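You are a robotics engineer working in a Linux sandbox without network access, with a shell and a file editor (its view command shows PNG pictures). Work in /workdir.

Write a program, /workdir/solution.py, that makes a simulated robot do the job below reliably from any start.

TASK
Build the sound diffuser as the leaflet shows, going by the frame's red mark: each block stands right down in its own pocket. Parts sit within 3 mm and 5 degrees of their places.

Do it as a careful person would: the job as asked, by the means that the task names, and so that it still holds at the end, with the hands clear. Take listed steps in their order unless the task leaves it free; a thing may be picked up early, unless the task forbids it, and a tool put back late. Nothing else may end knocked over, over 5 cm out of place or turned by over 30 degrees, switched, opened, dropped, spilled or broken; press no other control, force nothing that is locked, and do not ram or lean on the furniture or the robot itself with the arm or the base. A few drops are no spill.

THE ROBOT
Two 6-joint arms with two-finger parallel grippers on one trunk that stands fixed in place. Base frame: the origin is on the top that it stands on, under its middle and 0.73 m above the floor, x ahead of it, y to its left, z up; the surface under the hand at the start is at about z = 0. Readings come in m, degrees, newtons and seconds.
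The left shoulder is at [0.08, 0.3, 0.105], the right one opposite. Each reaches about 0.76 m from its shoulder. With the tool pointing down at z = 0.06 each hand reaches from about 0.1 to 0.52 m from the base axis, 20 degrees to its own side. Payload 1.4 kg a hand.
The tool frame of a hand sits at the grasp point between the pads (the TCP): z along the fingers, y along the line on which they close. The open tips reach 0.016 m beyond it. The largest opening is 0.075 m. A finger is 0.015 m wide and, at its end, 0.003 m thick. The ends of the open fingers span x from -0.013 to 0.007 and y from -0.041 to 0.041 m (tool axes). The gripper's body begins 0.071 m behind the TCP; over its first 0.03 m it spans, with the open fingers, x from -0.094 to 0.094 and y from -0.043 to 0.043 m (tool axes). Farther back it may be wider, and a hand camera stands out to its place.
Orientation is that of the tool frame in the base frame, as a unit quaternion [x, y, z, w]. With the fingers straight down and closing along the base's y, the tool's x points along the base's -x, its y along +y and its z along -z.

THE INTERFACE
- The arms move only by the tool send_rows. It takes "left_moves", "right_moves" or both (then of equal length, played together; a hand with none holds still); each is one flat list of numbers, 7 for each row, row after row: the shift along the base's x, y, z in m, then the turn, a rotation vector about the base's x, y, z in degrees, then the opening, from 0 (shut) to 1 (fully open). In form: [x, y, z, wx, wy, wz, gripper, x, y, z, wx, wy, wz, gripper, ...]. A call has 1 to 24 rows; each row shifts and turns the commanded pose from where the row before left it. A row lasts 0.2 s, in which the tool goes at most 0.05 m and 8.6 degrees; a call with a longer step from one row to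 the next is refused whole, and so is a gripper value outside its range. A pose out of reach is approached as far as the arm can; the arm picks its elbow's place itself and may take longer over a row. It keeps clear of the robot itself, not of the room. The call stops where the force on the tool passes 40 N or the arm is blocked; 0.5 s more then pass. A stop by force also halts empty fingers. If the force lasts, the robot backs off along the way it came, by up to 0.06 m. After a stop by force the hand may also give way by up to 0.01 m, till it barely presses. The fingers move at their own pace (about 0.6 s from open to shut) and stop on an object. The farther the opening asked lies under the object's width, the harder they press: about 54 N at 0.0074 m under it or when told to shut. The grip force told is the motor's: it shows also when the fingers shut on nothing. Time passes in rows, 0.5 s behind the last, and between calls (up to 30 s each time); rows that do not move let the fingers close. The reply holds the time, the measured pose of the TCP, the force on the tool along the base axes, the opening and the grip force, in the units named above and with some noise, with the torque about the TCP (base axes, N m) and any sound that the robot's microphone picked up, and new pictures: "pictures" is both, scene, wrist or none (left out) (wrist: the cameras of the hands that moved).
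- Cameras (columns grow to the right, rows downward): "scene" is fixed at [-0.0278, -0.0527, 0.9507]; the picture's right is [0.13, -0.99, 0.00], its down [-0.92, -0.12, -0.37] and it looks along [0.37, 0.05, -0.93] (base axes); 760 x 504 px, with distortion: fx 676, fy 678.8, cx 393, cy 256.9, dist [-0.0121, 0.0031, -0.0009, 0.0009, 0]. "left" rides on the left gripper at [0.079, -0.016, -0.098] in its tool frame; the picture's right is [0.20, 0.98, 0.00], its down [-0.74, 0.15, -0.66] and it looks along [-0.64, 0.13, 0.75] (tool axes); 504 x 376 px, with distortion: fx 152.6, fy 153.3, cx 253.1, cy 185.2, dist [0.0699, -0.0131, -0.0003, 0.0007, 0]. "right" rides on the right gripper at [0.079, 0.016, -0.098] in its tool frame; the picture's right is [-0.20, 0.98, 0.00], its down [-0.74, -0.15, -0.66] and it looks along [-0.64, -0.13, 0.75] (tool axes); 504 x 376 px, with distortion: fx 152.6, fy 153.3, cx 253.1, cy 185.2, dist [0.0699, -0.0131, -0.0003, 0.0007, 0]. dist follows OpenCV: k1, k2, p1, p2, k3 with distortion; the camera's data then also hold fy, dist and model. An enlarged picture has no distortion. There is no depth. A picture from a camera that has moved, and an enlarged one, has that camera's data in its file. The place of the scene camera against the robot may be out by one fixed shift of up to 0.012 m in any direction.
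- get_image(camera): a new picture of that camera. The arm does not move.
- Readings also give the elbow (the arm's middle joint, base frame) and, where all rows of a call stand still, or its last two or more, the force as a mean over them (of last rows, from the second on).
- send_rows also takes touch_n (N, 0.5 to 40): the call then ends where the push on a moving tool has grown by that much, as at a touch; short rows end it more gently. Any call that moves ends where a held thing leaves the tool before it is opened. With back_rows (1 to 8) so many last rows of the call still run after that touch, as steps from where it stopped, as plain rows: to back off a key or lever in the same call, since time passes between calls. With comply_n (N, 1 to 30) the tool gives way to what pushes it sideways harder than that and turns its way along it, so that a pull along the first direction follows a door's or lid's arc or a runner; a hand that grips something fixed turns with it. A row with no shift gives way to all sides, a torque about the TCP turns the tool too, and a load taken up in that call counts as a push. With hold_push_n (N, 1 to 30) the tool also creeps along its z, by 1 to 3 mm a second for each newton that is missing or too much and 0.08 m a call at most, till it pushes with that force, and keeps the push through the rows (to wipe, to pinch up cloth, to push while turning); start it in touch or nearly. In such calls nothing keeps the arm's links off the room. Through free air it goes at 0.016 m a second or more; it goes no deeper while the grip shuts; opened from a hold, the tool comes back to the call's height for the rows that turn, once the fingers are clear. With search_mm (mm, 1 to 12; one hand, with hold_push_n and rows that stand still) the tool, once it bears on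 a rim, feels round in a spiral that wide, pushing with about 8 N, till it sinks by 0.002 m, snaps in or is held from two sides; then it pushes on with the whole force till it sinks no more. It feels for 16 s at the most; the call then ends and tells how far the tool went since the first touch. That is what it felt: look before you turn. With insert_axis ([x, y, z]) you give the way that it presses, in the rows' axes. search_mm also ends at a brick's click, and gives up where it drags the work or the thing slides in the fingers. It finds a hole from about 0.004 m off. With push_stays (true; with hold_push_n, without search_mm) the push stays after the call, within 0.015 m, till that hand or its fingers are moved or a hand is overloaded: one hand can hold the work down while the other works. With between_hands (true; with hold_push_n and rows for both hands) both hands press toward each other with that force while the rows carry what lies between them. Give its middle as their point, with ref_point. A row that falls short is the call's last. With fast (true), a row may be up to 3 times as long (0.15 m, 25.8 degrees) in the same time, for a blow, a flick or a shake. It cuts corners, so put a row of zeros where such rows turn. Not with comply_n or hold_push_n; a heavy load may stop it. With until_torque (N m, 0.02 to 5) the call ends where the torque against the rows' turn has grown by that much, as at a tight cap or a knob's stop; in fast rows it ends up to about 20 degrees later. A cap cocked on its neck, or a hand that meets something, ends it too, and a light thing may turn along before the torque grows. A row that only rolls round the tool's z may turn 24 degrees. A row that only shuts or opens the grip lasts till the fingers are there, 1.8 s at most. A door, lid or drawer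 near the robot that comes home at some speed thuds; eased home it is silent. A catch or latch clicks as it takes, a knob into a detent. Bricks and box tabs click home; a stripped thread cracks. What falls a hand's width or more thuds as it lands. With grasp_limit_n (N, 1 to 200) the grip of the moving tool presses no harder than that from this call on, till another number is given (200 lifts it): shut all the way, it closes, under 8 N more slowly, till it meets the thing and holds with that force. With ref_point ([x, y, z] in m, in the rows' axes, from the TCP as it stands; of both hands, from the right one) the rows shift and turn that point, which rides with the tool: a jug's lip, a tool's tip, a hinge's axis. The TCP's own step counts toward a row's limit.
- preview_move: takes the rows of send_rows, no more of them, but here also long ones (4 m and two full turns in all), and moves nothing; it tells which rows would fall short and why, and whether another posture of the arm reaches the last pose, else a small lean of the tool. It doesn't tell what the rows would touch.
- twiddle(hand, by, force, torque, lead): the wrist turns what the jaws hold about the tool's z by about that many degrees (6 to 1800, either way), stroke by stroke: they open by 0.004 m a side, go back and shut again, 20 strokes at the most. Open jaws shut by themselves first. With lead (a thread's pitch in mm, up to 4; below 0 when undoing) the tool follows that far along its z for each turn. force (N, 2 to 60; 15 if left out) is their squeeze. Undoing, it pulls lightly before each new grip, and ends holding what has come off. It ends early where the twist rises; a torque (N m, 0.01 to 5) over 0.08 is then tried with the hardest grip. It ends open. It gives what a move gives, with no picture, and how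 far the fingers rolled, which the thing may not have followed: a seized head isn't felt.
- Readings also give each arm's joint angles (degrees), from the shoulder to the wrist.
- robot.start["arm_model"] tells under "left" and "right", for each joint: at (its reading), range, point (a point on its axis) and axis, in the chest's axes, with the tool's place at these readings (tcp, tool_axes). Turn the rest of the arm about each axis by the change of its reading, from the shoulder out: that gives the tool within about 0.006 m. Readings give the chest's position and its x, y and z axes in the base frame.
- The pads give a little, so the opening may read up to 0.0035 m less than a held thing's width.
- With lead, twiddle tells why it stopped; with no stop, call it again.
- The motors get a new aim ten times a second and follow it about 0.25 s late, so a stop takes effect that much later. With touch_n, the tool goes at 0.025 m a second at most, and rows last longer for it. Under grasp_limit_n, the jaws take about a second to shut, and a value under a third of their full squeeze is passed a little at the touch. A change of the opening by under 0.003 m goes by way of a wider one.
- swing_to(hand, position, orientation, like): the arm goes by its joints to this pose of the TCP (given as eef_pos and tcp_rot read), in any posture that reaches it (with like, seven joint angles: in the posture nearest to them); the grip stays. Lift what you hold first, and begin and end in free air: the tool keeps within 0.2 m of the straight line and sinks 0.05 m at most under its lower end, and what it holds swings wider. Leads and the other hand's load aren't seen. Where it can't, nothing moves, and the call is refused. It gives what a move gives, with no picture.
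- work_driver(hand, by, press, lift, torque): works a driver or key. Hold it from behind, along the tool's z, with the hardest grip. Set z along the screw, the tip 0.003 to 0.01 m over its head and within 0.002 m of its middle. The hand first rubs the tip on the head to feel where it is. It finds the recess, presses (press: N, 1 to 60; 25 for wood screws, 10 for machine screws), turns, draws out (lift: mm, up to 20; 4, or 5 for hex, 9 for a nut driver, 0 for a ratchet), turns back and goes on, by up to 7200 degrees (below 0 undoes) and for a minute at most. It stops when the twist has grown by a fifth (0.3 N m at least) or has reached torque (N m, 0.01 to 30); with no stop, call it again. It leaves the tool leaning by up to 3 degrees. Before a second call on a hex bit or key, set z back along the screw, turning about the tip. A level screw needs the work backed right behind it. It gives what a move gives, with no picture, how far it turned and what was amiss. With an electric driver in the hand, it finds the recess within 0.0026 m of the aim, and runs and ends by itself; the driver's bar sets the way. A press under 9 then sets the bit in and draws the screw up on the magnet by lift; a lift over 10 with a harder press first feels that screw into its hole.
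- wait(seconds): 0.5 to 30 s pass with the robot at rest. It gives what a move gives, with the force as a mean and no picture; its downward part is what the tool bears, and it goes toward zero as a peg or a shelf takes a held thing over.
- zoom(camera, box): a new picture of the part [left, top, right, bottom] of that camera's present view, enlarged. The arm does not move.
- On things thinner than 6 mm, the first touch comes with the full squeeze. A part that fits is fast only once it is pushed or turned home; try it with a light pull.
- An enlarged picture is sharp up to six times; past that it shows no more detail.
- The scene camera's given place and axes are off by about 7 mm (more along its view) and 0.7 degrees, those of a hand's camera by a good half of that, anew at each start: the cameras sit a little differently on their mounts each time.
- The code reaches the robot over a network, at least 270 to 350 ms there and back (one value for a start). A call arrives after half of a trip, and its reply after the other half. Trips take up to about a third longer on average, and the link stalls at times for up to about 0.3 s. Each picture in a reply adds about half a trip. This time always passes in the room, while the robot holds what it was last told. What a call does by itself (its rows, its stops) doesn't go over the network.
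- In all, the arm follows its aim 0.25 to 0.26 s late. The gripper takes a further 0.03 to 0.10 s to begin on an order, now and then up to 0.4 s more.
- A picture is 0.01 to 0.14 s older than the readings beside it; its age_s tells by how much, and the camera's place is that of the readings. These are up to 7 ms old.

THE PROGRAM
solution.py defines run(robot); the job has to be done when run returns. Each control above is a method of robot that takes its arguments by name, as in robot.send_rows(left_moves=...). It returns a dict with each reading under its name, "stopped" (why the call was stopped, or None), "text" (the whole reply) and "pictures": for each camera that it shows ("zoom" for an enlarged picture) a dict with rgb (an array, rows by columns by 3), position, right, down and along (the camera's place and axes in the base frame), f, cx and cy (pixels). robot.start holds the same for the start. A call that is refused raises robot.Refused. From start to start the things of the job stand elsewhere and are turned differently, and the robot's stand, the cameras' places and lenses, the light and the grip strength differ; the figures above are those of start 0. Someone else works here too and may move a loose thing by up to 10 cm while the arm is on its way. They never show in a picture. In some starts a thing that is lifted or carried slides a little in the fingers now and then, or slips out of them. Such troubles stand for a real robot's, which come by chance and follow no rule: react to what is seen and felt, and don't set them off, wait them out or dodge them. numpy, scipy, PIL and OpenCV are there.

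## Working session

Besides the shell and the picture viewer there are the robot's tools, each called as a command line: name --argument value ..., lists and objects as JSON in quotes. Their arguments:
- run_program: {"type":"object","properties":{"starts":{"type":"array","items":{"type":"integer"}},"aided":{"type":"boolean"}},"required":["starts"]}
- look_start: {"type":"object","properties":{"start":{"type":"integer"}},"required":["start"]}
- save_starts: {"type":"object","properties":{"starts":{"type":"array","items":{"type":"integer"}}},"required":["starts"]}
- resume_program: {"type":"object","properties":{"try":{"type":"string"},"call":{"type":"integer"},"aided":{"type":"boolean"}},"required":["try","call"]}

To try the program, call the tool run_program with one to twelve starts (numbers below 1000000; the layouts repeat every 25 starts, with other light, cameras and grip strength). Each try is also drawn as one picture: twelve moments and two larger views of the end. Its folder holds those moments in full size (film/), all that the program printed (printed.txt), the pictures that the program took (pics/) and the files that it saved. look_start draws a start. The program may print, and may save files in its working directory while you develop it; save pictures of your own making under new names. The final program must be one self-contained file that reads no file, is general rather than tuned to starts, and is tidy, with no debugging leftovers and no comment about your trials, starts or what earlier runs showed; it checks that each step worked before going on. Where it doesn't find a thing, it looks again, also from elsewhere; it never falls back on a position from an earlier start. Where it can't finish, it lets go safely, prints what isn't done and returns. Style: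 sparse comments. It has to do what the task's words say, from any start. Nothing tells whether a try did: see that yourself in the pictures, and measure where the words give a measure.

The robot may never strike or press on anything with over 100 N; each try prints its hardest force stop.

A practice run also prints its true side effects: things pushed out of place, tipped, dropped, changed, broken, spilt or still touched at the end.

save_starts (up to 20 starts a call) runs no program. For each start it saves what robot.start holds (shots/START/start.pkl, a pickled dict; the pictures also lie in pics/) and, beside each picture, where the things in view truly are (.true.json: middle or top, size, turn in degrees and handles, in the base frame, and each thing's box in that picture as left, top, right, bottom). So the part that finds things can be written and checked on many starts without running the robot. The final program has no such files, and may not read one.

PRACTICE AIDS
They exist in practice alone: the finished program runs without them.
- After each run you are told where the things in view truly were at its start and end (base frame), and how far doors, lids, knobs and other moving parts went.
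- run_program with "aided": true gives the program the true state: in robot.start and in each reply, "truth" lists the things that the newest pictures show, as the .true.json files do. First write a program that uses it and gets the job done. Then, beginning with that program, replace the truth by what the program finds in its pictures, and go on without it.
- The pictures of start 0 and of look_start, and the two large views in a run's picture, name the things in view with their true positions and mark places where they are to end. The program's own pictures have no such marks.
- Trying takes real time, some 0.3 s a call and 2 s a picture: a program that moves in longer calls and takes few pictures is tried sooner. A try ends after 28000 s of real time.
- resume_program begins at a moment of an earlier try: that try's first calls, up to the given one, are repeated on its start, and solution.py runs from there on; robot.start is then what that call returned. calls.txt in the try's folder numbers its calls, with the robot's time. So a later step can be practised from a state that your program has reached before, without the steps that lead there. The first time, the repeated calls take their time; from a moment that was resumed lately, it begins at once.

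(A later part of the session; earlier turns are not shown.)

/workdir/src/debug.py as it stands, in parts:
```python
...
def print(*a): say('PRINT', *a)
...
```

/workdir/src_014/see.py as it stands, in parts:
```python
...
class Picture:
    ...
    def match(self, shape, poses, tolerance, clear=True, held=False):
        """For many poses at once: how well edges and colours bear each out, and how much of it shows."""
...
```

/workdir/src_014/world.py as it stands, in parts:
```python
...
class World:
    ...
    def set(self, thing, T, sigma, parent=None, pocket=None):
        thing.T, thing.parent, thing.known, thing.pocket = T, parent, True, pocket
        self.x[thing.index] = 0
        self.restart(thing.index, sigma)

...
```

run_program --starts '[50,52,53,61,62,64,69,72,51,56]' --aided true

```text
start 50: the program ran to its end; ended at 1139 s after 625 calls; force stops 0; side effects: none; picture: runs/019_start50/film.png
truly, at the start (base frame, m): diffuser frame middle [0.275, 0.037, 0.016], turned -89.0 degrees; short block middle [0.177, -0.158, 0.015], turned -58.0 degrees; short block middle [0.113, 0.113, 0.015], turned -77.0 degrees; short block middle [0.413, 0.343, 0.015], turned -94.0 degrees; short block middle [0.436, 0.119, 0.015], turned -107.0 degrees; medium block middle [0.458, -0.029, 0.028], turned -91.0 degrees; medium block middle [0.394, -0.152, 0.028], turned -103.0 degrees; medium block middle [0.157, 0.288, 0.028], turned -114.0 degrees; medium block middle [0.312, -0.253, 0.028], turned -77.0 degrees; long block middle [0.474, -0.106, 0.04], turned 72.0 degrees; long block middle [0.316, 0.208, 0.04], turned -95.0 degrees; long block middle [0.323, 0.301, 0.04], turned -107.0 degrees; long block middle [0.393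, -0.256, 0.04], turned -102.0 degrees; extra long block middle [0.482, -0.246, 0.053], turned -96.0 degrees; extra long block middle [0.231, -0.254, 0.053], turned -70.0 degrees; extra long block middle [0.448, 0.197, 0.053], turned 27.0 degrees
truly, at the end (base frame, m): diffuser frame middle [0.275, 0.037, 0.016], turned -89.0 degrees; short block middle [0.206, 0.012, 0.033], turned 1.0 degrees; short block middle [0.251, 0.107, 0.033], turned -179.0 degrees; short block middle [0.345, 0.062, 0.033], turned -89.0 degrees; medium block middle [0.298, 0.061, 0.046], turned -89.0 degrees; medium block middle [0.284, 0.22, 0.028], turned -120.0 degrees; medium block middle [0.204, 0.106, 0.046], turned -89.0 degrees; medium block middle [0.105, -0.002, 0.028], turned -90.0 degrees; long block middle [0.345, 0.299, 0.04], turned 150.0 degrees; long block middle [0.344, 0.108, 0.058], turned -89.0 degrees; long block middle [0.326, -0.181, 0.04], turned 150.0 degrees; long block middle [0.205, 0.059, 0.058], turned 1.0 degrees; extra long block middle [0.346, 0.015, 0.071], turned -89.0 degrees; extra long block middle [0.207, -0.034, 0.071], turned 1.0 degrees; extra long block middle [0.251, 0.06, 0.071], turned 1.0 degrees; extra long block middle [0.297, 0.107, 0.071], turned -89.0 degrees
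slid b4 True [177.0, 283.0, 28.0] [211.0, 277.0, 28.0]
slid b0 False [230.0, 177.0, 32.0] [230.0, 176.0, 29.0]
slid b3 True [308.0, -142.0, 30.0] [310.0, -143.0, 29.0]
seated 10 calls 625 sim 1138.8 real 1371 cpu 181 troubles ['medium block: the block is not where it was put', 'medium block: stopped in row 7 (left hand): the held t', 'extra long block: it has slid in the fingers', 'long block: a block is not where it was', 'Not in their pockets: short, short, medium, medium, lo']

start 52: the program ran to its end; ended at 1205 s after 594 calls; force stops 0; side effects: none; picture: runs/019_start52/film.png
truly, at the start (base frame, m): diffuser frame middle [0.299, 0.031, 0.016], turned -86.0 degrees; short block middle [0.163, -0.139, 0.015], turned -96.0 degrees; short block middle [0.133, 0.14, 0.015], turned -82.0 degrees; short block middle [0.436, 0.28, 0.015], turned 71.0 degrees; short block middle [0.375, 0.183, 0.015], turned -92.0 degrees; medium block middle [0.364, -0.169, 0.028], turned -104.0 degrees; medium block middle [0.279, -0.144, 0.028], turned -94.0 degrees; medium block middle [0.146, 0.283, 0.028], turned -169.0 degrees; medium block middle [0.237, -0.25, 0.028], turned -48.0 degrees; long block middle [0.456, -0.108, 0.04], turned -86.0 degrees; long block middle [0.292, 0.187, 0.04], turned -96.0 degrees; long block middle [0.257, 0.316, 0.04], turned -74.0 degrees; long block middle [0.404, -0.275, 0.04], turned 159.0 degrees; extra long block middle [0.462, -0.201, 0.053], turned -100.0 degrees; extra long block middle [0.147, -0.216, 0.053], turned -77.0 degrees; extra long block middle [0.46, 0.198, 0.053], turned -97.0 degrees
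truly, at the end (base frame, m): diffuser frame middle [0.306, 0.078, 0.016], turned -89.0 degrees; short block middle [0.236, 0.053, 0.033], turned -89.0 degrees; short block middle [0.331, 0.007, 0.033], turned -89.0 degrees; short block middle [0.282, 0.147, 0.033], turned 91.0 degrees; short block middle [0.376, 0.102, 0.033], turned -90.0 degrees; medium block middle [0.283, 0.054, 0.046], turned -89.0 degrees; medium block middle [0.377, 0.009, 0.046], turned -89.0 degrees; medium block middle [0.235, 0.146, 0.046], turned -89.0 degrees; medium block middle [0.329, 0.101, 0.046], turned 1.0 degrees; long block middle [0.235, 0.1, 0.058], turned 1.0 degrees; long block middle [0.375, 0.149, 0.058], turned -89.0 degrees; long block middle [0.33, 0.054, 0.058], turned -90.0 degrees; long block middle [0.284, 0.007, 0.058], turned -179.0 degrees; extra long block middle [0.329, 0.143, 0.073], turned -89.0 degrees; extra long block middle [0.35, -0.163, 0.053], turned -120.0 degrees; extra long block middle [0.377, 0.055, 0.071], turned -90.0 degrees
slid b5 True [139.0, 281.0, 28.0] [150.0, 213.0, 28.0]
slid b5 True [138.0, 282.0, 28.0] [150.0, 213.0, 28.0]
slid b5 True [130.0, 194.0, 28.0] [130.0, 194.0, 28.0]
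slid b1 True [268.0, 214.0, 33.0] [270.0, 213.0, 28.0]
seated 12 calls 594 sim 1205.2 real 1394 cpu 210 troubles ['medium block: a block is not where it was', 'medium block: the grip has failed', 'short block: a block is not where it was', 'short block: a block is not where it was', 'medium block: a block is not where it was']

start 53: the program ran to its end; ended at 965 s after 512 calls; force stops 0; side effects: none; picture: runs/019_start53/film.png
truly, at the start (base frame, m): diffuser frame middle [0.369, 0.029, 0.016], turned -100.0 degrees; short block middle [0.193, -0.081, 0.015], turned 100.0 degrees; short block middle [0.124, 0.17, 0.015], turned -48.0 degrees; short block middle [0.556, 0.283, 0.015], turned 3.0 degrees; short block middle [0.381, 0.193, 0.015], turned -98.0 degrees; medium block middle [0.372, -0.139, 0.028], turned -65.0 degrees; medium block middle [0.268, -0.138, 0.028], turned -117.0 degrees; medium block middle [0.228, 0.272, 0.028], turned -71.0 degrees; medium block middle [0.246, -0.233, 0.028], turned -94.0 degrees; long block middle [0.47, -0.176, 0.04], turned -96.0 degrees; long block middle [0.289, 0.202, 0.04], turned -67.0 degrees; long block middle [0.331, 0.295, 0.04], turned 21.0 degrees; long block middle [0.376, -0.22, 0.04], turned -100.0 degrees; extra long block middle [0.442, -0.27, 0.053], turned -106.0 degrees; extra long block middle [0.127, -0.072, 0.053], turned 8.0 degrees; extra long block middle [0.454, 0.196, 0.053], turned -75.0 degrees
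truly, at the end (base frame, m): diffuser frame middle [0.369, 0.029, 0.016], turned -100.0 degrees; short block middle [0.38, -0.045, 0.033], turned 80.0 degrees; short block middle [0.296, 0.018, 0.033], turned -9.0 degrees; short block middle [0.357, 0.102, 0.033], turned -10.0 degrees; short block middle [0.442, 0.039, 0.033], turned -100.0 degrees; medium block middle [0.312, 0.109, 0.046], turned -10.0 degrees; medium block middle [0.342, 0.009, 0.046], turned -100.0 degrees; medium block middle [0.396, 0.047, 0.046], turned -99.0 degrees; medium block middle [0.426, -0.053, 0.046], turned -100.0 degrees; long block middle [0.303, 0.064, 0.058], turned -100.0 degrees; long block middle [0.388, 0.001, 0.058], turned -100.0 degrees; long block middle [0.45, 0.086, 0.058], turned -10.0 degrees; long block middle [0.354, 0.218, 0.04], turned -60.0 degrees; extra long block middle [0.434, -0.006, 0.071], turned -100.0 degrees; extra long block middle [0.35, 0.056, 0.071], turned 80.0 degrees; extra long block middle [0.287, -0.032, 0.072], turned -100.0 degrees
slid b1 True [417.0, 255.0, 14.0] [430.0, 257.0, 15.0]
slid b2 True [349.0, -163.0, 31.0] [350.0, -163.0, 27.0]
seated 8 calls 512 sim 965.3 real 1214 cpu 178 troubles ['short block: the fingers have met something', 'short block: the fingers have met something', 'short block: the fingers have met something', 'long block: it has slid in the fingers', 'medium block: no clear way']

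start 61: the program ran to its end; ended at 900 s after 512 calls; force stops 0; side effects: none; picture: runs/019_start61/film.png
truly, at the start (base frame, m): diffuser frame middle [0.327, -0.086, 0.016], turned -88.0 degrees; short block middle [0.147, -0.078, 0.015], turned -116.0 degrees; short block middle [0.104, 0.025, 0.015], turned -122.0 degrees; short block middle [0.368, 0.144, 0.015], turned -65.0 degrees; medium block middle [0.406, -0.258, 0.028], turned -89.0 degrees; medium block middle [0.306, -0.24, 0.028], turned -98.0 degrees; medium block middle [0.154, 0.144, 0.028], turned -76.0 degrees; medium block middle [0.341, -0.314, 0.028], turned -80.0 degrees; long block middle [0.476, -0.246, 0.04], turned -110.0 degrees; long block middle [0.294, 0.063, 0.04], turned -79.0 degrees; long block middle [0.294, 0.19, 0.04], turned -90.0 degrees; long block middle [0.294, -0.386, 0.04], turned 155.0 degrees; extra long block middle [0.454, -0.334, 0.053], turned -78.0 degrees; extra long block middle [0.188, -0.345, 0.053], turned -88.0 degrees; extra long block middle [0.462, 0.066, 0.053], turned 26.0 degrees; extra long block middle [0.403, 0.215, 0.053], turned -90.0 degrees
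truly, at the end (base frame, m): diffuser frame middle [0.327, -0.086, 0.016], turned -88.0 degrees; short block middle [0.301, -0.016, 0.033], turned -178.0 degrees; short block middle [0.258, -0.112, 0.033], turned -88.0 degrees; medium block middle [0.35, -0.061, 0.046], turned -88.0 degrees; medium block middle [0.353, -0.27, 0.028], turned -150.0 degrees; medium block middle [0.4, -0.153, 0.046], turned -88.0 degrees; long block middle [0.296, 0.108, 0.04], turned -90.0 degrees; long block middle [0.394, -0.013, 0.058], turned -88.0 degrees; long block middle [0.351, -0.108, 0.058], turned -88.0 degrees; long block middle [0.307, -0.157, 0.058], turned -177.0 degrees; extra long block middle [0.398, -0.106, 0.071], turned -88.0 degrees; extra long block middle [0.347, -0.015, 0.071], turned 2.0 degrees; extra long block middle [0.133, -0.009, 0.053], turned -121.0 degrees; extra long block middle [0.26, -0.159, 0.071], turned -177.0 degrees; ball grille middle [0.248, 0.45, 0.151], turned -90.0 degrees; scrap tray middle [0.288, 0.31, 0.014], turned -90.0 degrees
slid b0 True [442.0, 174.0, 15.0] [450.0, 173.0, 15.0]
slid b1 False [150.0, -88.0, 29.0] [150.0, -87.0, 27.0]
slid b3 False [252.0, 51.0, 29.0] [250.0, 53.0, 29.0]
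seated 10 calls 512 sim 899.4 real 1103 cpu 116 troubles ['Not in their pockets: short, medium, medium, medium, l']

start 62: the program ran to its end; ended at 781 s after 431 calls; force stops 0; side effects: none; picture: runs/019_start62/film.png
truly, at the start (base frame, m): diffuser frame middle [0.238, -0.028, 0.016], turned -92.0 degrees; short block middle [0.063, -0.078, 0.015], turned 106.0 degrees; short block middle [0.138, 0.137, 0.015], turned -55.0 degrees; short block middle [0.413, 0.249, 0.015], turned -91.0 degrees; short block middle [0.325, 0.14, 0.015], turned -97.0 degrees; medium block middle [0.344, -0.206, 0.028], turned -78.0 degrees; medium block middle [0.265, -0.188, 0.028], turned -130.0 degrees; medium block middle [0.172, 0.244, 0.028], turned -107.0 degrees; medium block middle [0.155, -0.29, 0.028], turned -75.0 degrees; long block middle [0.395, -0.138, 0.04], turned -80.0 degrees; long block middle [0.252, 0.16, 0.04], turned -78.0 degrees; long block middle [0.255, 0.255, 0.04], turned -71.0 degrees; long block middle [0.361, -0.297, 0.04], turned -96.0 degrees; extra long block middle [0.444, -0.291, 0.053], turned -115.0 degrees; extra long block middle [0.084, -0.145, 0.053], turned -87.0 degrees; extra long block middle [0.402, 0.072, 0.053], turned -81.0 degrees
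truly, at the end (base frame, m): diffuser frame middle [0.238, -0.028, 0.016], turned -92.0 degrees; short block middle [0.259, -0.099, 0.033], turned 88.0 degrees; short block middle [0.309, -0.007, 0.033], turned -3.0 degrees; short block middle [0.217, 0.043, 0.033], turned -92.0 degrees; short block middle [0.167, -0.049, 0.033], turned -92.0 degrees; medium block middle [0.171, 0.046, 0.046], turned -3.0 degrees; medium block middle [0.305, -0.1, 0.046], turned -92.0 degrees; medium block middle [0.213, -0.05, 0.046], turned 177.0 degrees; medium block middle [0.263, -0.006, 0.046], turned 88.0 degrees; long block middle [0.169, -0.002, 0.058], turned -2.0 degrees; long block middle [0.26, -0.052, 0.058], turned -92.0 degrees; long block middle [0.327, 0.162, 0.04], turned -30.0 degrees; long block middle [0.311, 0.039, 0.058], turned -2.0 degrees; extra long block middle [0.165, -0.095, 0.071], turned -93.0 degrees; extra long block middle [0.307, -0.054, 0.071], turned -3.0 degrees; extra long block middle [0.264, 0.041, 0.071], turned -92.0 degrees
slid b4 True [158.0, -288.0, 28.0] [191.0, -263.0, 28.0]
slid b4 True [160.0, -262.0, 28.0] [170.0, -243.0, 28.0]
seated 13 calls 431 sim 781.2 real 930 cpu 72 troubles ['short block: a block is not where it was', 'Not in their pockets: short, medium, long']

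start 64: the program ran to its end; ended at 796 s after 463 calls; force stops 0; side effects: none; picture: runs/019_start64/film.png
truly, at the start (base frame, m): diffuser frame middle [0.343, -0.004, 0.016], turned -87.0 degrees; short block middle [0.184, -0.159, 0.015], turned -24.0 degrees; short block middle [0.179, 0.001, 0.015], turned -42.0 degrees; short block middle [0.542, 0.247, 0.015], turned -9.0 degrees; short block middle [0.348, 0.153, 0.015], turned -85.0 degrees; medium block middle [0.365, -0.17, 0.028], turned -77.0 degrees; medium block middle [0.187, -0.085, 0.028], turned -92.0 degrees; medium block middle [0.192, 0.197, 0.028], turned 167.0 degrees; medium block middle [0.256, -0.165, 0.028], turned -84.0 degrees; long block middle [0.465, -0.209, 0.04], turned -115.0 degrees; long block middle [0.285, 0.16, 0.04], turned -86.0 degrees; long block middle [0.303, 0.27, 0.04], turned -91.0 degrees; long block middle [0.398, -0.297, 0.04], turned -178.0 degrees; extra long block middle [0.481, -0.296, 0.053], turned 127.0 degrees; extra long block middle [0.221, -0.257, 0.053], turned -85.0 degrees; extra long block middle [0.456, 0.157, 0.053], turned -96.0 degrees
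truly, at the end (base frame, m): diffuser frame middle [0.343, -0.004, 0.016], turned -87.0 degrees; short block middle [0.317, 0.064, 0.033], turned -87.0 degrees; short block middle [0.37, -0.074, 0.033], turned -87.0 degrees; short block middle [0.274, -0.031, 0.033], turned -88.0 degrees; short block middle [0.412, 0.022, 0.033], turned -87.0 degrees; medium block middle [0.416, -0.071, 0.046], turned -87.0 degrees; medium block middle [0.321, -0.029, 0.046], turned -87.0 degrees; medium block middle [0.366, 0.02, 0.046], turned -178.0 degrees; medium block middle [0.27, 0.062, 0.046], turned 3.0 degrees; long block middle [0.323, -0.076, 0.058], turned -87.0 degrees; long block middle [0.411, 0.069, 0.058], turned -87.0 degrees; long block middle [0.367, -0.027, 0.058], turned -88.0 degrees; long block middle [0.324, 0.181, 0.04], turned -60.0 degrees; extra long block middle [0.415, -0.025, 0.071], turned -177.0 degrees; extra long block middle [0.276, -0.077, 0.071], turned -88.0 degrees; extra long block middle [0.318, 0.018, 0.071], turned -88.0 degrees
slid b1 True [420.0, 204.0, 15.0] [430.0, 202.0, 15.0]
seated 13 calls 463 sim 796.1 real 931 cpu 79 troubles ['Not in their pockets: short, medium, long']

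start 69: the program ran to its end; ended at 1173 s after 627 calls; force stops 0; side effects: none; picture: runs/019_start69/film.png
truly, at the start (base frame, m): diffuser frame middle [0.359, 0.042, 0.016], turned -85.0 degrees; short block middle [0.146, -0.175, 0.015], turned -73.0 degrees; short block middle [0.171, 0.132, 0.015], turned -130.0 degrees; short block middle [0.475, 0.286, 0.015], turned -94.0 degrees; short block middle [0.383, 0.193, 0.015], turned -95.0 degrees; medium block middle [0.381, -0.184, 0.028], turned -80.0 degrees; medium block middle [0.288, -0.148, 0.028], turned -106.0 degrees; medium block middle [0.152, 0.305, 0.028], turned 8.0 degrees; medium block middle [0.241, -0.25, 0.028], turned -94.0 degrees; long block middle [0.461, -0.144, 0.04], turned -106.0 degrees; long block middle [0.311, 0.198, 0.04], turned -73.0 degrees; long block middle [0.282, 0.303, 0.04], turned -79.0 degrees; long block middle [0.313, -0.299, 0.04], turned -126.0 degrees; extra long block middle [0.472, -0.26, 0.053], turned -55.0 degrees; extra long block middle [0.093, -0.101, 0.053], turned -86.0 degrees; extra long block middle [0.458, 0.195, 0.053], turned -91.0 degrees
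truly, at the end (base frame, m): diffuser frame middle [0.359, 0.042, 0.016], turned -85.0 degrees; short block middle [0.389, -0.026, 0.033], turned -85.0 degrees; short block middle [0.427, 0.072, 0.033], turned -85.0 degrees; short block middle [0.33, 0.11, 0.033], turned -85.0 degrees; short block middle [0.291, 0.013, 0.033], turned -85.0 degrees; medium block middle [0.381, 0.068, 0.046], turned -85.0 degrees; medium block middle [0.283, 0.106, 0.046], turned -85.0 degrees; medium block middle [0.435, -0.022, 0.046], turned 5.0 degrees; medium block middle [0.338, 0.017, 0.046], turned -85.0 degrees; long block middle [0.342, -0.03, 0.058], turned -85.0 degrees; long block middle [0.423, 0.118, 0.058], turned -85.0 degrees; long block middle [0.385, 0.021, 0.058], turned -85.0 degrees; long block middle [0.287, 0.059, 0.058], turned 5.0 degrees; extra long block middle [0.296, -0.034, 0.071], turned -175.0 degrees; extra long block middle [0.431, 0.025, 0.071], turned 5.0 degrees; extra long block middle [0.376, 0.114, 0.071], turned -85.0 degrees
slid b4 True [155.0, 302.0, 28.0] [191.0, 263.0, 27.0]
slid b4 True [155.0, 301.0, 28.0] [190.0, 263.0, 28.0]
slid b4 True [158.0, 297.0, 28.0] [190.0, 263.0, 28.0]
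slid b0 True [386.0, 213.0, 35.0] [390.0, 223.0, 23.0]
seated 8 calls 627 sim 1173.2 real 1488 cpu 323 troubles ['medium block: it has slid in the fingers', 'medium block: it has slid in the fingers', 'long block: it has slid in the fingers', 'extra long block: stopped in row 10 (right hand): the ', 'long block: no clear way']

start 72: the program ran to its end; ended at 727 s after 429 calls; force stops 0; side effects: none; picture: runs/019_start72/film.png
truly, at the start (base frame, m): diffuser frame middle [0.346, -0.001, 0.016], turned -92.0 degrees; short block middle [0.124, -0.063, 0.015], turned -134.0 degrees; short block middle [0.157, 0.017, 0.015], turned -122.0 degrees; short block middle [0.575, 0.243, 0.015], turned -146.0 degrees; short block middle [0.38, 0.153, 0.015], turned -101.0 degrees; medium block middle [0.367, -0.182, 0.028], turned -93.0 degrees; medium block middle [0.266, -0.18, 0.028], turned -82.0 degrees; medium block middle [0.24, 0.247, 0.028], turned 6.0 degrees; medium block middle [0.306, -0.293, 0.028], turned -79.0 degrees; long block middle [0.459, -0.191, 0.04], turned -68.0 degrees; long block middle [0.29, 0.158, 0.04], turned -65.0 degrees; long block middle [0.303, 0.231, 0.04], turned -86.0 degrees; long block middle [0.379, -0.294, 0.04], turned -86.0 degrees; extra long block middle [0.46, -0.296, 0.053], turned -61.0 degrees; extra long block middle [0.118, -0.17, 0.053], turned -130.0 degrees; extra long block middle [0.461, 0.17, 0.053], turned -88.0 degrees
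truly, at the end (base frame, m): diffuser frame middle [0.346, -0.001, 0.016], turned -92.0 degrees; short block middle [0.367, -0.072, 0.033], turned 178.0 degrees; short block middle [0.276, -0.022, 0.033], turned 178.0 degrees; short block middle [0.417, 0.02, 0.033], turned 178.0 degrees; short block middle [0.324, 0.069, 0.033], turned -92.0 degrees; medium block middle [0.322, -0.024, 0.046], turned -92.0 degrees; medium block middle [0.277, 0.071, 0.046], turned -2.0 degrees; medium block middle [0.37, 0.021, 0.046], turned -1.0 degrees; medium block middle [0.414, -0.073, 0.046], turned -91.0 degrees; long block middle [0.276, 0.024, 0.058], turned -2.0 degrees; long block middle [0.369, -0.025, 0.058], turned -92.0 degrees; long block middle [0.418, 0.067, 0.058], turned -92.0 degrees; long block middle [0.32, -0.071, 0.058], turned -1.0 degrees; extra long block middle [0.415, -0.026, 0.071], turned -1.0 degrees; extra long block middle [0.274, -0.069, 0.071], turned -92.0 degrees; extra long block middle [0.371, 0.068, 0.071], turned -92.0 degrees
slid b1 True [442.0, 213.0, 15.0] [450.0, 214.0, 15.0]
seated 9 calls 429 sim 726.8 real 871 cpu 84 troubles ['medium block: a block is not where it was', 'Not in their pockets: short, short, short, medium, med']

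start 51: the program ran to its end; ended at 905 s after 501 calls; force stops 0; side effects: none; picture: runs/019_start51/film.png
truly, at the start (base frame, m): diffuser frame middle [0.278, -0.012, 0.016], turned -90.0 degrees; short block middle [0.206, -0.175, 0.015], turned -64.0 degrees; short block middle [0.19, 0.184, 0.015], turned -98.0 degrees; short block middle [0.405, 0.278, 0.015], turned -81.0 degrees; short block middle [0.369, 0.14, 0.015], turned -47.0 degrees; medium block middle [0.368, -0.234, 0.028], turned -67.0 degrees; medium block middle [0.321, -0.159, 0.028], turned -116.0 degrees; medium block middle [0.103, 0.168, 0.028], turned 17.0 degrees; medium block middle [0.236, -0.296, 0.028], turned -54.0 degrees; long block middle [0.468, -0.055, 0.04], turned -81.0 degrees; long block middle [0.291, 0.134, 0.04], turned -80.0 degrees; long block middle [0.275, 0.234, 0.04], turned -75.0 degrees; long block middle [0.458, -0.214, 0.04], turned 161.0 degrees; extra long block middle [0.465, -0.291, 0.053], turned -93.0 degrees; extra long block middle [0.117, -0.168, 0.053], turned -92.0 degrees; extra long block middle [0.461, 0.124, 0.053], turned -115.0 degrees
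truly, at the end (base frame, m): diffuser frame middle [0.278, -0.011, 0.016], turned -90.0 degrees; short block middle [0.301, -0.082, 0.033], turned -90.0 degrees; short block middle [0.349, 0.011, 0.033], turned -90.0 degrees; short block middle [0.255, 0.059, 0.033], turned 180.0 degrees; short block middle [0.208, -0.034, 0.033], turned -90.0 degrees; medium block middle [0.348, -0.082, 0.046], turned -90.0 degrees; medium block middle [0.255, -0.035, 0.046], turned -90.0 degrees; medium block middle [0.302, 0.012, 0.046], turned 0.0 degrees; medium block middle [0.326, -0.193, 0.028], turned -60.0 degrees; long block middle [0.328, 0.184, 0.04], turned 30.0 degrees; long block middle [0.349, 0.058, 0.058], turned -90.0 degrees; long block middle [0.366, -0.294, 0.04], turned -120.0 degrees; long block middle [0.254, -0.081, 0.058], turned 180.0 degrees; extra long block middle [0.208, -0.081, 0.071], turned -90.0 degrees; extra long block middle [0.349, -0.035, 0.071], turned 0.0 degrees; extra long block middle [0.255, 0.012, 0.071], turned -91.0 degrees
slid b1 True [109.0, -17.0, 26.0] [110.0, -16.0, 26.0]
seated 9 calls 501 sim 904.6 real 1111 cpu 127 troubles ['short block: a block is not where it was', 'Not in their pockets: short, medium, medium, medium, l']

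start 56: the program ran to its end; ended at 760 s after 435 calls; force stops 0; side effects: none; picture: runs/019_start56/film.png
truly, at the start (base frame, m): diffuser frame middle [0.338, 0.021, 0.016], turned -88.0 degrees; short block middle [0.154, -0.098, 0.015], turned 77.0 degrees; short block middle [0.184, 0.114, 0.015], turned -97.0 degrees; short block middle [0.463, 0.273, 0.015], turned -101.0 degrees; short block middle [0.364, 0.189, 0.015], turned -141.0 degrees; medium block middle [0.368, -0.167, 0.028], turned -81.0 degrees; medium block middle [0.296, -0.158, 0.028], turned -112.0 degrees; medium block middle [0.231, 0.296, 0.028], turned -89.0 degrees; medium block middle [0.266, -0.234, 0.028], turned 91.0 degrees; long block middle [0.448, -0.127, 0.04], turned -84.0 degrees; long block middle [0.284, 0.198, 0.04], turned -75.0 degrees; long block middle [0.303, 0.314, 0.04], turned -75.0 degrees; long block middle [0.406, -0.257, 0.04], turned -27.0 degrees; extra long block middle [0.489, -0.203, 0.053], turned -108.0 degrees; extra long block middle [0.186, -0.204, 0.053], turned -96.0 degrees; extra long block middle [0.438, 0.175, 0.053], turned 118.0 degrees
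truly, at the end (base frame, m): diffuser frame middle [0.338, 0.021, 0.016], turned -88.0 degrees; short block middle [0.268, -0.005, 0.033], turned 92.0 degrees; short block middle [0.312, 0.09, 0.033], turned -88.0 degrees; short block middle [0.407, 0.047, 0.033], turned -88.0 degrees; short block middle [0.364, -0.048, 0.033], turned -178.0 degrees; medium block middle [0.265, 0.089, 0.046], turned 2.0 degrees; medium block middle [0.151, 0.012, 0.028], turned -60.0 degrees; medium block middle [0.316, -0.003, 0.046], turned -178.0 degrees; medium block middle [0.36, 0.045, 0.046], turned 92.0 degrees; long block middle [0.267, 0.042, 0.058], turned -87.0 degrees; long block middle [0.405, 0.094, 0.058], turned -88.0 degrees; long block middle [0.35, 0.21, 0.04], turned -60.0 degrees; long block middle [0.29, -0.168, 0.04], turned 1.0 degrees; extra long block middle [0.409, 0.001, 0.071], turned -88.0 degrees; extra long block middle [0.271, -0.052, 0.071], turned -88.0 degrees; extra long block middle [0.314, 0.044, 0.071], turned 92.0 degrees
seated 10 calls 435 sim 759.7 real 943 cpu 104 troubles ['Not in their pockets: short, short, medium, medium, lo']
```

```bash
cd /workdir && for s in 72 64 56; do echo == $s; n=$(grep -n '^PLACE (' runs/019_start$s/log.txt | sed -n 16p | cut -d: -f1); tail -n +$n runs/019_start$s/log.txt | awk '/^SEATED/{c++} c>=1' | head -48 | cut -c1-150; done
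```

```text
== 72
SEATED b14 True [0.0, 0.3, 0.1] [0.0, -0.0]
  #411 t684 r 10   tcp [330.0, 85.0, 220.0] miss [2.5, -1.2, -4.4] F [1.1, 1.1, 0.0] gap 0.0495 
  #412 look r f 329 drift [-0.5, 0.3, 0.1]
      see frame True 0.44/0.88 0.60/0.74 [-1.3, 2.6, -0.4] [0.3, 0.1, 0.0]
      see b11 True 0.32/0.60 [-0.0, -0.0, 0.1] [-0.0, 0.0, -0.0]
      see b1 True 0.68/0.75 0.75/0.76 0.84/0.79 [5.9, -1.8, -6.2] [-5.8, 3.6, -0.3]
      see b3 True 0.54/0.72 0.66/0.72 0.87/0.74 [2.0, 1.6, -6.0] [0.6, 0.4, 0.1]
      see b6 True 0.47/0.87 0.66/0.86 0.65/0.84 [1.7, 0.6, -2.9] [3.2, 2.3, 0.9]
      see b7 True 0.46/0.91 0.65/0.90 0.64/0.89 [0.4, 0.2, -3.1] [-0.5, 1.5, -0.0]
      see b11 True 0.35/0.60 0.64/0.62 0.68/0.67 [0.0, -0.0, 0.1] [-0.0, 0.0, -0.0]
      see frame True 0.46/0.92 0.46/0.90 [-0.0, 0.0, 0.0] [0.0, -0.0, -0.0]
SEATED b0 True [-0.1, -0.4, -0.6] [-0.1, 0.2]
SEATED b1 False [6.4, -1.8, -6.7] [3.5, 5.9]
SEATED b2 True [-0.1, -0.2, -2.7] [-0.2, -0.9]
SEATED b3 False [1.8, 1.6, -6.7] [0.6, -0.4]
SEATED b4 True [0.1, -0.1, -0.7] [-0.1, 0.0]
SEATED b5 True [0.4, -0.1, -0.3] [0.1, -0.1]
SEATED b6 False [1.8, 0.7, -3.6] [2.3, -3.2]
SEATED b7 True [-0.4, 0.4, -3.3] [1.4, 0.5]
SEATED b8 True [0.2, 0.7, -0.1] [-0.1, 0.1]
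SEATED b9 True [-0.3, 0.0, -2.0] [-0.3, 0.1]
SEATED b10 True [1.4, -0.6, -0.2] [-1.3, 1.1]
SEATED b11 True [-0.4, -0.2, -0.0] [0.2, 0.1]
SEATED b12 True [-1.0, -0.4, 0.1] [0.1, -0.1]
SEATED b13 True [0.8, -0.3, -1.8] [-0.5, 0.1]
SEATED b14 True [0.1, 0.3, 0.1] [0.0, -0.0]
SEATED b15 True [0.6, 0.4, -0.2] [-0.7, 0.7]
  #414 t694 r 34   tcp [302.0, 10.0, 280.0] miss [-1.8, 1.8, 2.0] F [0.0, 1.1, 1.0] gap 0.0495 
  #415 look r f 511 drift [-1.1, 0.6, -0.4]
      see frame True 0.76/0.85 [-0.4, 1.4, 0.6] [0.2, 0.0, 0.0]
      see b1 True 0.60/0.76 0.59/0.47 [-3.6, 3.7, 0.0] [2.4, -1.9, -0.5]
      see b3 True 0.88/0.86 [-2.6, -2.0, 7.0] [-0.1, -0.9, -0.8]
      see b6 True 0.69/0.83 0.75/0.87 [-2.2, -2.3, 6.3] [-3.5, -1.8, -1.3]
      see b0 True 0.59/0.76 0.85/0.80 [1.6, -1.8, -8.3] [-0.6, 1.9, -0.3]
      see b4 True 0.25/0.87 0.90/0.87 [0.9, 0.2, -15.7] [-0.5, 0.7, 0.0]
      see b7 True 0.46/0.96 0.86/0.94 0.73/0.94 [-0.1, 3.7, -9.5] [-0.2, -2.5, -0.2]
      see b10 True 0.44/0.84 0.79/0.82 [-0.5, -0.2, -6.8] [-0.4, 2.9, -0.6]
      see frame True 0.76/0.89 [0.0, -0.0, -0.0] [-0.0, -0.0, -0.0]
      see b6 True 0.82/0.87 [-2.2, -0.4, 5.9] [2.3, 1.8, 0.3]
SEATED b0 False [1.5, -2.2, -8.8] [1.7, 0.8]
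SEATED b2 True [-0.1, -0.4, -3.3] [0.0, -1.7]
SEATED b4 False [1.0, 0.1, -16.3] [0.6, 0.5]
SEATED b5 True [0.6, 0.2, -2.1] [0.8, -0.2]
SEATED b7 False [-0.8, 4.1, -11.2] [-1.7, -0.1]
SEATED b8 True [0.2, 0.7, -0.1] [-0.0, 0.1]
SEATED b9 True [-0.3, 0.1, -2.0] [-0.2, 0.2]
SEATED b10 False [-0.2, -0.2, -6.6] [2.5, 0.9]
SEATED b11 True [-0.4, -0.2, -0.0] [0.3, 0.0]
== 64
SEATED b12 True [-0.2, -0.0, 0.1] [0.0, -0.1]
  #443 t759 r 17   tcp [328.0, -70.0, 370.0] miss [2.1, 1.3, -3.2] F [-0.5, -0.5, 1.1] gap 0.0495 
  #444 look r f 525 drift [0.9, 0.4, 0.1]
      see frame True 0.80/0.93 [0.0, 0.7, -0.2] [0.1, -0.0, -0.0]
      see b2 True 0.58/0.74 0.70/0.71 0.80/0.75 [-2.6, -1.2, 6.8] [5.2, 5.1, 1.1]
      see b8 True 0.58/0.81 0.79/0.82 [0.4, 0.7, -4.3] [-0.3, -0.2, -0.3]
      see b12 True 0.69/0.68 0.90/0.68 [0.1, 0.4, -2.8] [-0.3, 0.1, 0.2]
      see b13 True 0.68/0.78 0.84/0.81 [1.5, 1.5, -1.7] [0.9, -0.5, -0.3]
      see frame True 0.79/0.93 [-0.0, 0.0, 0.0] [0.0, 0.0, 0.0]
SEATED b0 True [0.5, -0.4, -0.8] [-0.0, 0.2]
SEATED b1 True [-1.0, -0.5, -1.7] [-0.6, -0.2]
SEATED b2 False [-2.5, -1.2, 6.1] [4.8, -5.3]
SEATED b3 True [0.4, -0.1, -0.5] [-0.0, 0.0]
SEATED b4 True [0.9, -0.1, -0.4] [-0.2, -1.0]
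SEATED b5 True [0.5, 0.0, -0.6] [-0.0, 0.1]
SEATED b6 True [-1.0, 0.4, -0.2] [-0.5, 0.2]
SEATED b7 True [0.3, 0.7, 0.9] [-1.2, 0.2]
SEATED b8 False [0.1, 0.5, -4.7] [-0.1, 0.3]
SEATED b9 True [0.6, -0.1, -1.9] [-0.1, -0.0]
SEATED b10 True [0.5, 1.0, 1.5] [-0.3, -0.5]
SEATED b11 True [-0.0, -0.6, -0.3] [0.0, -0.1]
SEATED b12 True [-0.0, 0.5, -2.8] [-0.1, 0.1]
SEATED b13 True [1.6, 1.9, -1.8] [-0.7, -0.8]
SEATED b14 True [0.6, 1.0, -1.8] [-0.0, -0.3]
SEATED b15 True [0.7, -0.1, 0.1] [0.0, 0.0]
  #445 t763 r 8   tcp [415.0, 18.0, 221.0] miss [-1.7, -3.5, 4.0] F [-3.3, -2.8, -3.2] gap 0.0495 
  #446 look r f 357 drift [0.7, 0.2, 0.3]
      see frame True 0.65/0.73 0.65/0.73 [-0.6, 1.6, -0.5] [0.2, 0.1, 0.1]
      see b0 True 0.82/0.70 [-1.4, 1.1, 3.5] [3.3, -0.1, 1.1]
      see b3 True 0.65/0.58 [-0.1, 0.1, -0.0] [-0.0, -0.0, 0.1]
      see b8 True 0.77/0.72 [0.1, -0.8, 3.5] [1.2, -2.7, -0.1]
      see b12 True 0.56/0.59 [-0.1, -0.1, 2.6] [-0.2, -0.5, -0.1]
      see b3 True 0.64/0.60 0.81/0.61 [-0.9, 1.0, 3.1] [-0.3, -0.5, 0.8]
      see b4 True 0.62/0.88 0.85/0.87 [-0.3, 1.3, 6.4] [-1.2, 0.7, -0.1]
      see b6 True 0.54/0.81 0.64/0.83 0.53/0.81 [-1.4, -0.4, -2.3] [2.0, 1.8, -0.7]
      see b12 True 0.58/0.61 0.83/0.80 [-1.0, -2.5, -1.0] [-0.6, 0.7, 0.2]
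      see frame True 0.65/0.92 0.70/0.92 [-0.0, -0.0, 0.0] [-0.0, 0.0, 0.0]
SEATED b0 True [-0.7, 0.8, 2.8] [-0.2, -3.4]
SEATED b1 True [-1.3, -0.5, -1.4] [1.1, -0.5]
SEATED b3 True [-0.4, 0.9, 2.6] [-0.6, 0.4]
SEATED b4 False [1.2, 1.5, 4.5] [0.8, 0.7]
SEATED b5 True [0.4, 0.1, -0.8] [0.1, 0.3]
SEATED b6 True [-2.3, -0.6, -2.9] [1.4, 0.4]
SEATED b7 True [0.1, 0.8, 1.5] [-1.0, -0.1]
SEATED b9 True [0.1, -0.8, -1.1] [0.3, 0.8]
SEATED b10 True [2.6, 2.1, -0.2] [-2.6, -1.3]
SEATED b11 True [-0.0, -0.6, -0.3] [0.0, -0.1]
SEATED b12 True [-1.2, -2.1, -1.3] [0.2, 0.8]
== 56
SEATED b13 True [0.2, 0.4, 0.1] [0.0, 0.0]
  #380 t639 r 36   tcp [220.0, 79.0, 206.0] miss [-0.1, 1.6, -3.3] F [-0.1, 0.0, 0.7] gap 0.0494 
  #381 look r f 467 drift [-1.0, 1.1, -0.3]
      see frame True 0.89/0.95 [-0.3, 1.2, 0.5] [0.1, -0.0, 0.0]
      see b1 True 0.61/0.82 0.89/0.83 [2.9, 0.4, -7.0] [-0.4, 0.4, 0.2]
      see frame True 0.87/0.95 [-0.0, -0.0, 0.0] [-0.0, -0.0, -0.0]
SEATED b0 True [0.3, 0.6, -0.8] [-0.2, 0.8]
SEATED b1 False [2.4, 0.6, -7.5] [0.4, 0.5]
SEATED b2 True [0.1, -0.6, -0.6] [-0.3, 0.0]
SEATED b3 True [-0.5, 0.3, 0.6] [-3.6, -1.9]
SEATED b4 True [0.5, -0.4, -0.7] [0.1, 0.0]
SEATED b5 True [-0.1, 0.7, 0.6] [-1.0, 0.2]
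SEATED b6 True [0.3, 0.6, -2.0] [-0.6, -0.5]
SEATED b7 True [0.5, -0.7, -0.4] [-0.1, -0.0]
SEATED b8 True [0.8, -1.5, -0.5] [0.1, 0.8]
SEATED b9 True [0.7, -0.1, -0.6] [-0.3, 0.0]
SEATED b10 True [0.2, 0.4, -0.1] [-0.2, 0.1]
SEATED b11 True [-0.3, 0.3, -0.5] [-0.0, -0.1]
SEATED b12 True [0.3, -1.4, -0.3] [0.1, -0.0]
SEATED b13 True [0.2, 0.4, 0.1] [0.0, 0.0]
SEATED b14 True [1.7, 0.1, -1.4] [-0.3, 0.7]
SEATED b15 True [0.2, 0.2, -0.1] [0.0, 0.2]
  #382 t643 r 8   tcp [293.0, -27.0, 206.0] miss [2.5, -1.6, 1.8] F [0.1, 2.2, 1.9] gap 0.0494 
  #383 look r f 367 drift [-1.8, 1.1, -0.2]
      see frame True 0.88/0.90 [1.1, -1.2, -0.5] [-0.2, 0.0, 0.0]
      see b2 True 0.57/0.81 0.75/0.81 0.90/0.74 [-0.2, 0.2, -6.7] [0.2, 0.9, -0.0]
      see b5 True 0.67/0.79 0.83/0.79 [-1.2, 1.0, -2.8] [-0.4, 2.9, 0.0]
      see b7 True 0.36/0.87 0.67/0.87 0.65/0.87 [0.6, -0.0, -4.2] [-0.4, -0.3, -1.6]
      see b8 True 0.62/0.70 0.79/0.72 [-0.4, 0.3, -5.4] [-0.4, -1.5, 0.1]
      see b9 True 0.59/0.80 0.78/0.85 [-0.0, 1.6, -4.2] [0.4, -0.5, -0.5]
      see frame True 0.87/0.84 [-0.0, -0.0, 0.0] [-0.0, 0.0, 0.0]
SEATED b0 True [-0.0, -0.2, 0.4] [-1.9, 0.7]
SEATED b2 False [-0.0, -0.4, -7.3] [0.6, -0.2]
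SEATED b3 True [-0.4, -0.3, -0.7] [-0.9, -0.5]
SEATED b4 True [0.5, -0.4, -0.7] [0.1, 0.0]
SEATED b5 False [0.2, 1.6, -3.9] [-0.9, 0.4]
SEATED b6 True [-0.1, 0.7, 0.2] [-0.7, -0.8]
SEATED b7 False [1.2, -0.8, -4.6] [-0.4, 0.4]
SEATED b8 False [0.1, -0.9, -5.6] [-1.1, 1.3]
SEATED b9 False [0.7, 1.5, -4.7] [-0.9, -0.4]
SEATED b10 True [0.2, 0.4, -0.1] [-0.1, 0.1]
SEATED b11 True [-0.3, 0.3, -0.4] [-0.1, -0.1]
SEATED b12 True [-0.3, 0.2, -1.0] [-0.6, -0.8]
SEATED b13 True [0.3, 0.4, -0.1] [-0.0, 0.1]
SEATED b14 True [0.5, 0.1, -0.2] [0.0, 0.6]
SEATED b15 True [0.3, 0.2, -0.0] [-0.1, 0.2]
DETOUR [('b1', [314.0, 90.0, 26.0])]
   detour None
```

```bash
cd /workdir && cat > t57.py <<'E'
import glob,re,sys
for f in sorted(glob.glob('runs/019_*/log.txt')+glob.glob('runs/014_*/log.txt')):
    seated=set(); out=[]; bad=[]; L=open(f).read().split('\n'); n=0
    for i,l in enumerate(L):
        m=re.match(r'  #(\d+) look',l)
        if m: n=int(m[1])
        m=re.match(r'SEATED (b\d+) (\w+) (.*)',l)
        if m:
            if len(seated)==16: break
            if m[2]=='True': seated.add(m[1])
            else: bad.append((n,m[1],m[3])); seated.discard(m[1])
        m=re.match(r'\s+see (b\d+) False (.*?) \[',l)
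        if m and m[1] in seated: out.append((n,m[1],m[2]))
    print(f[5:-8],len(seated),'at',n,out,bad)
E
python3 t57.py | cut -c1-400
```

```text
014_start0 7 at 184 [] []
014_start11 3 at 88 [] []
014_start12 3 at 83 [] []
014_start14 3 at 87 [] []
014_start2 7 at 176 [] []
014_start22 3 at 86 [] []
014_start24 16 at 383 [] []
014_start3 3 at 93 [] []
014_start4 16 at 397 [] []
014_start5 16 at 388 [] []
014_start7 16 at 373 [] []
014_start8 16 at 394 [] []
019_start50 16 at 475 [] [(229, 'b4', '[-1.8, 1.5, 0.7] [6.7, -2.8]')]
019_start51 16 at 385 [] []
019_start52 16 at 466 [] []
019_start53 16 at 437 [] []
019_start56 16 at 381 [] []
019_start61 16 at 407 [] []
019_start62 16 at 408 [] []
019_start64 16 at 444 [] []
019_start69 16 at 456 [] []
019_start72 16 at 412 [] []
```

```bash
cd /workdir && for s in 52 69 62 50; do echo == $s; grep -A16 -m3 '^SLIDE' runs/019_start$s/log.txt | grep -v 'see frame\|look\|^DETOUR\|detour' | grep -A5 "touch_n': 6\|^SLIDE" | grep "SLIDE\|': 6\|hold_push\|Trouble" | sed "s/{'hold_push_n': 4, 'insert_axis': \[0, 0, -1\]}/PUSH/" | cut -c1-200 | head -12; done
```

```text
== 52
SLIDE to [150.0, 213.0, 28.0]
  #197 t359 l 2 {'touch_n': 6} TOUCH tcp [145.0, 290.0, 73.0] miss [0.1, 0.7, 4.5] F [0.1, 0.2, 1.0] gap 0.0 
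  #198 t364 l 25 PUSH  tcp [145.0, 290.0, 73.0] miss [0.1, 0.1, -0.5] F [0.6, -2.4, 7.3] gap 0.0 
  #199 t368 l 14 PUSH  tcp [155.0, 225.0, 63.0] miss [0.7, 2.4, -9.0] F [-0.3, 0.7, -0.2] gap 0.0 
SLIDE to [150.0, 213.0, 28.0]
  #211 t384 l 2 {'touch_n': 6} TOUCH tcp [144.0, 288.0, 73.0] miss [-0.0, -0.6, 4.2] F [0.6, 0.3, -0.1] gap 0.0 
  #212 t390 l 25 PUSH  tcp [144.0, 288.0, 72.0] miss [0.5, 0.3, -0.6] F [-0.4, -0.1, 5.2] gap 0.0 
  #213 t393 l 14 PUSH  tcp [154.0, 223.0, 63.0] miss [-1.0, 2.3, -9.7] F [0.0, 0.8, 0.7] gap 0.0 
SLIDE to [130.0, 193.0, 28.0]
  #225 t410 l 2 {'touch_n': 6}  tcp [145.0, 291.0, 72.0] miss [0.5, 0.5, 3.4] F [0.5, 0.0, 4.5] gap 0.0 
  #226 t416 l 25 PUSH  tcp [145.0, 290.0, 72.0] miss [-0.1, -0.2, -0.2] F [0.4, -0.1, 5.8] gap 0.0 
  #227 t420 l 17 PUSH  tcp [137.0, 204.0, 65.0] miss [-0.3, 1.7, -6.9] F [0.6, 1.6, 0.6] gap 0.0 
== 69
SLIDE to [190.0, 263.0, 28.0]
  #178 t330 l 2 {'touch_n': 6} TOUCH tcp [150.0, 313.0, 73.0] miss [-1.8, 0.6, 4.1] F [0.0, -0.7, -0.1] gap 0.0 
  #179 t336 l 25 PUSH  tcp [150.0, 314.0, 72.0] miss [0.3, 0.7, -0.9] F [0.4, -1.3, 6.2] gap 0.0 
  #180 t338 l 11 PUSH  tcp [168.0, 283.0, 72.0] miss [-18.6, 10.4, 0.0] F [-2.2, 1.5, 6.6] gap 0.0 
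SLIDE to [190.0, 263.0, 28.0]
  #192 t354 l 2 {'touch_n': 6}  tcp [152.0, 311.0, 72.0] miss [-0.9, 0.4, 3.3] F [1.1, -0.9, 3.1] gap 0.0 
  #193 t359 l 25 PUSH  tcp [152.0, 311.0, 72.0] miss [0.0, 0.0, -0.4] F [0.6, -0.2, 5.8] gap 0.0 
  #194 t362 l 10 PUSH  tcp [168.0, 281.0, 72.0] miss [-19.0, 9.1, 0.2] F [-1.7, 0.9, 5.7] gap 0.0 
SLIDE to [190.0, 263.0, 28.0]
  #206 t377 l 2 {'touch_n': 6}  tcp [153.0, 309.0, 72.0] miss [0.6, 0.6, 2.8] F [1.6, 1.2, 2.7] gap 0.0 
  #207 t382 l 25 PUSH  tcp [154.0, 309.0, 72.0] miss [0.1, 0.0, -0.4] F [1.5, -0.8, 4.7] gap 0.0 
  #208 t385 l 10 PUSH  tcp [170.0, 283.0, 72.0] miss [-18.3, 10.8, 0.1] F [-2.5, 2.3, 4.3] gap 0.0 
== 62
SLIDE to [190.0, -263.0, 28.0]
  #181 t358 r 2 {'touch_n': 6} TOUCH tcp [148.0, -301.0, 72.0] miss [-0.8, -0.3, 3.9] F [-1.5, -0.6, -0.9] gap 0.0 
  #182 t364 r 25 PUSH  tcp [149.0, -301.0, 71.0] miss [0.5, 0.2, -1.0] F [0.4, -0.4, 6.8] gap 0.0 
  #183 t367 r 10 PUSH  tcp [168.0, -282.0, 71.0] miss [-19.4, -12.8, -1.6] F [-1.1, -1.6, 5.1] gap 0.0 
SLIDE to [170.0, -243.0, 28.0]
  #201 t385 r 2 {'touch_n': 6} TOUCH tcp [150.0, -297.0, 72.0] miss [-0.6, -0.1, 2.6] F [0.0, -0.1, 1.5] gap 0.0 
  #202 t391 r 25 PUSH  tcp [150.0, -297.0, 71.0] miss [0.7, 0.6, -0.7] F [1.8, -1.0, 4.8] gap 0.0 
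  #203 t393 r 10 PUSH  tcp [154.0, -257.0, 71.0] miss [-7.9, -4.7, -0.3] F [-0.4, -1.8, 4.5] gap 0.0 
== 50
SLIDE to [210.0, 276.0, 28.0]
  #187 t305 l 2 {'touch_n': 6} TOUCH tcp [156.0, 285.0, 74.0] miss [0.5, 0.0, 5.1] F [0.2, 0.3, 0.1] gap 0.0 
  #188 t311 l 25 PUSH  tcp [156.0, 285.0, 73.0] miss [0.3, -0.1, -1.0] F [0.7, -0.7, 7.2] gap 0.0 
  #189 t314 l 10 PUSH  tcp [183.0, 283.0, 72.0] miss [-22.0, 7.3, -0.8] F [-3.9, -1.0, 4.5] gap 0.0 
SLIDE to [230.0, 176.0, 29.0]
  #512 t850 l 2 {'touch_n': 6}  tcp [258.0, 111.0, 73.0] miss [-0.0, 0.9, -0.1] F [-0.4, 0.2, 0.7] gap 0.0 
  #513 t856 l 25 PUSH  tcp [266.0, 104.0, 62.0] miss [8.1, -7.2, -11.1] F [-1.2, 0.7, 4.6] gap 0.0 
  #514 t860 l 14 PUSH  tcp [235.0, 181.0, 29.0] miss [-7.2, 7.4, -29.8] F [0.1, 0.5, 2.0] gap 0.0 
SLIDE to [310.0, -144.0, 29.0]
  #555 t953 r 2 {'touch_n': 6}  tcp [309.0, -28.0, 74.0] miss [-0.1, 0.5, 1.0] F [0.9, 0.8, 0.2] gap 0.0 
  #556 t959 r 25 PUSH  tcp [310.0, -23.0, 66.0] miss [0.9, 4.6, -7.9] F [-1.3, -1.2, 4.8] gap 0.0 
  #557 t964 r 19 PUSH  tcp [311.0, -133.0, 23.0] miss [-0.4, -2.9, -41.6] F [-0.9, -0.3, 1.3] gap 0.0 
```

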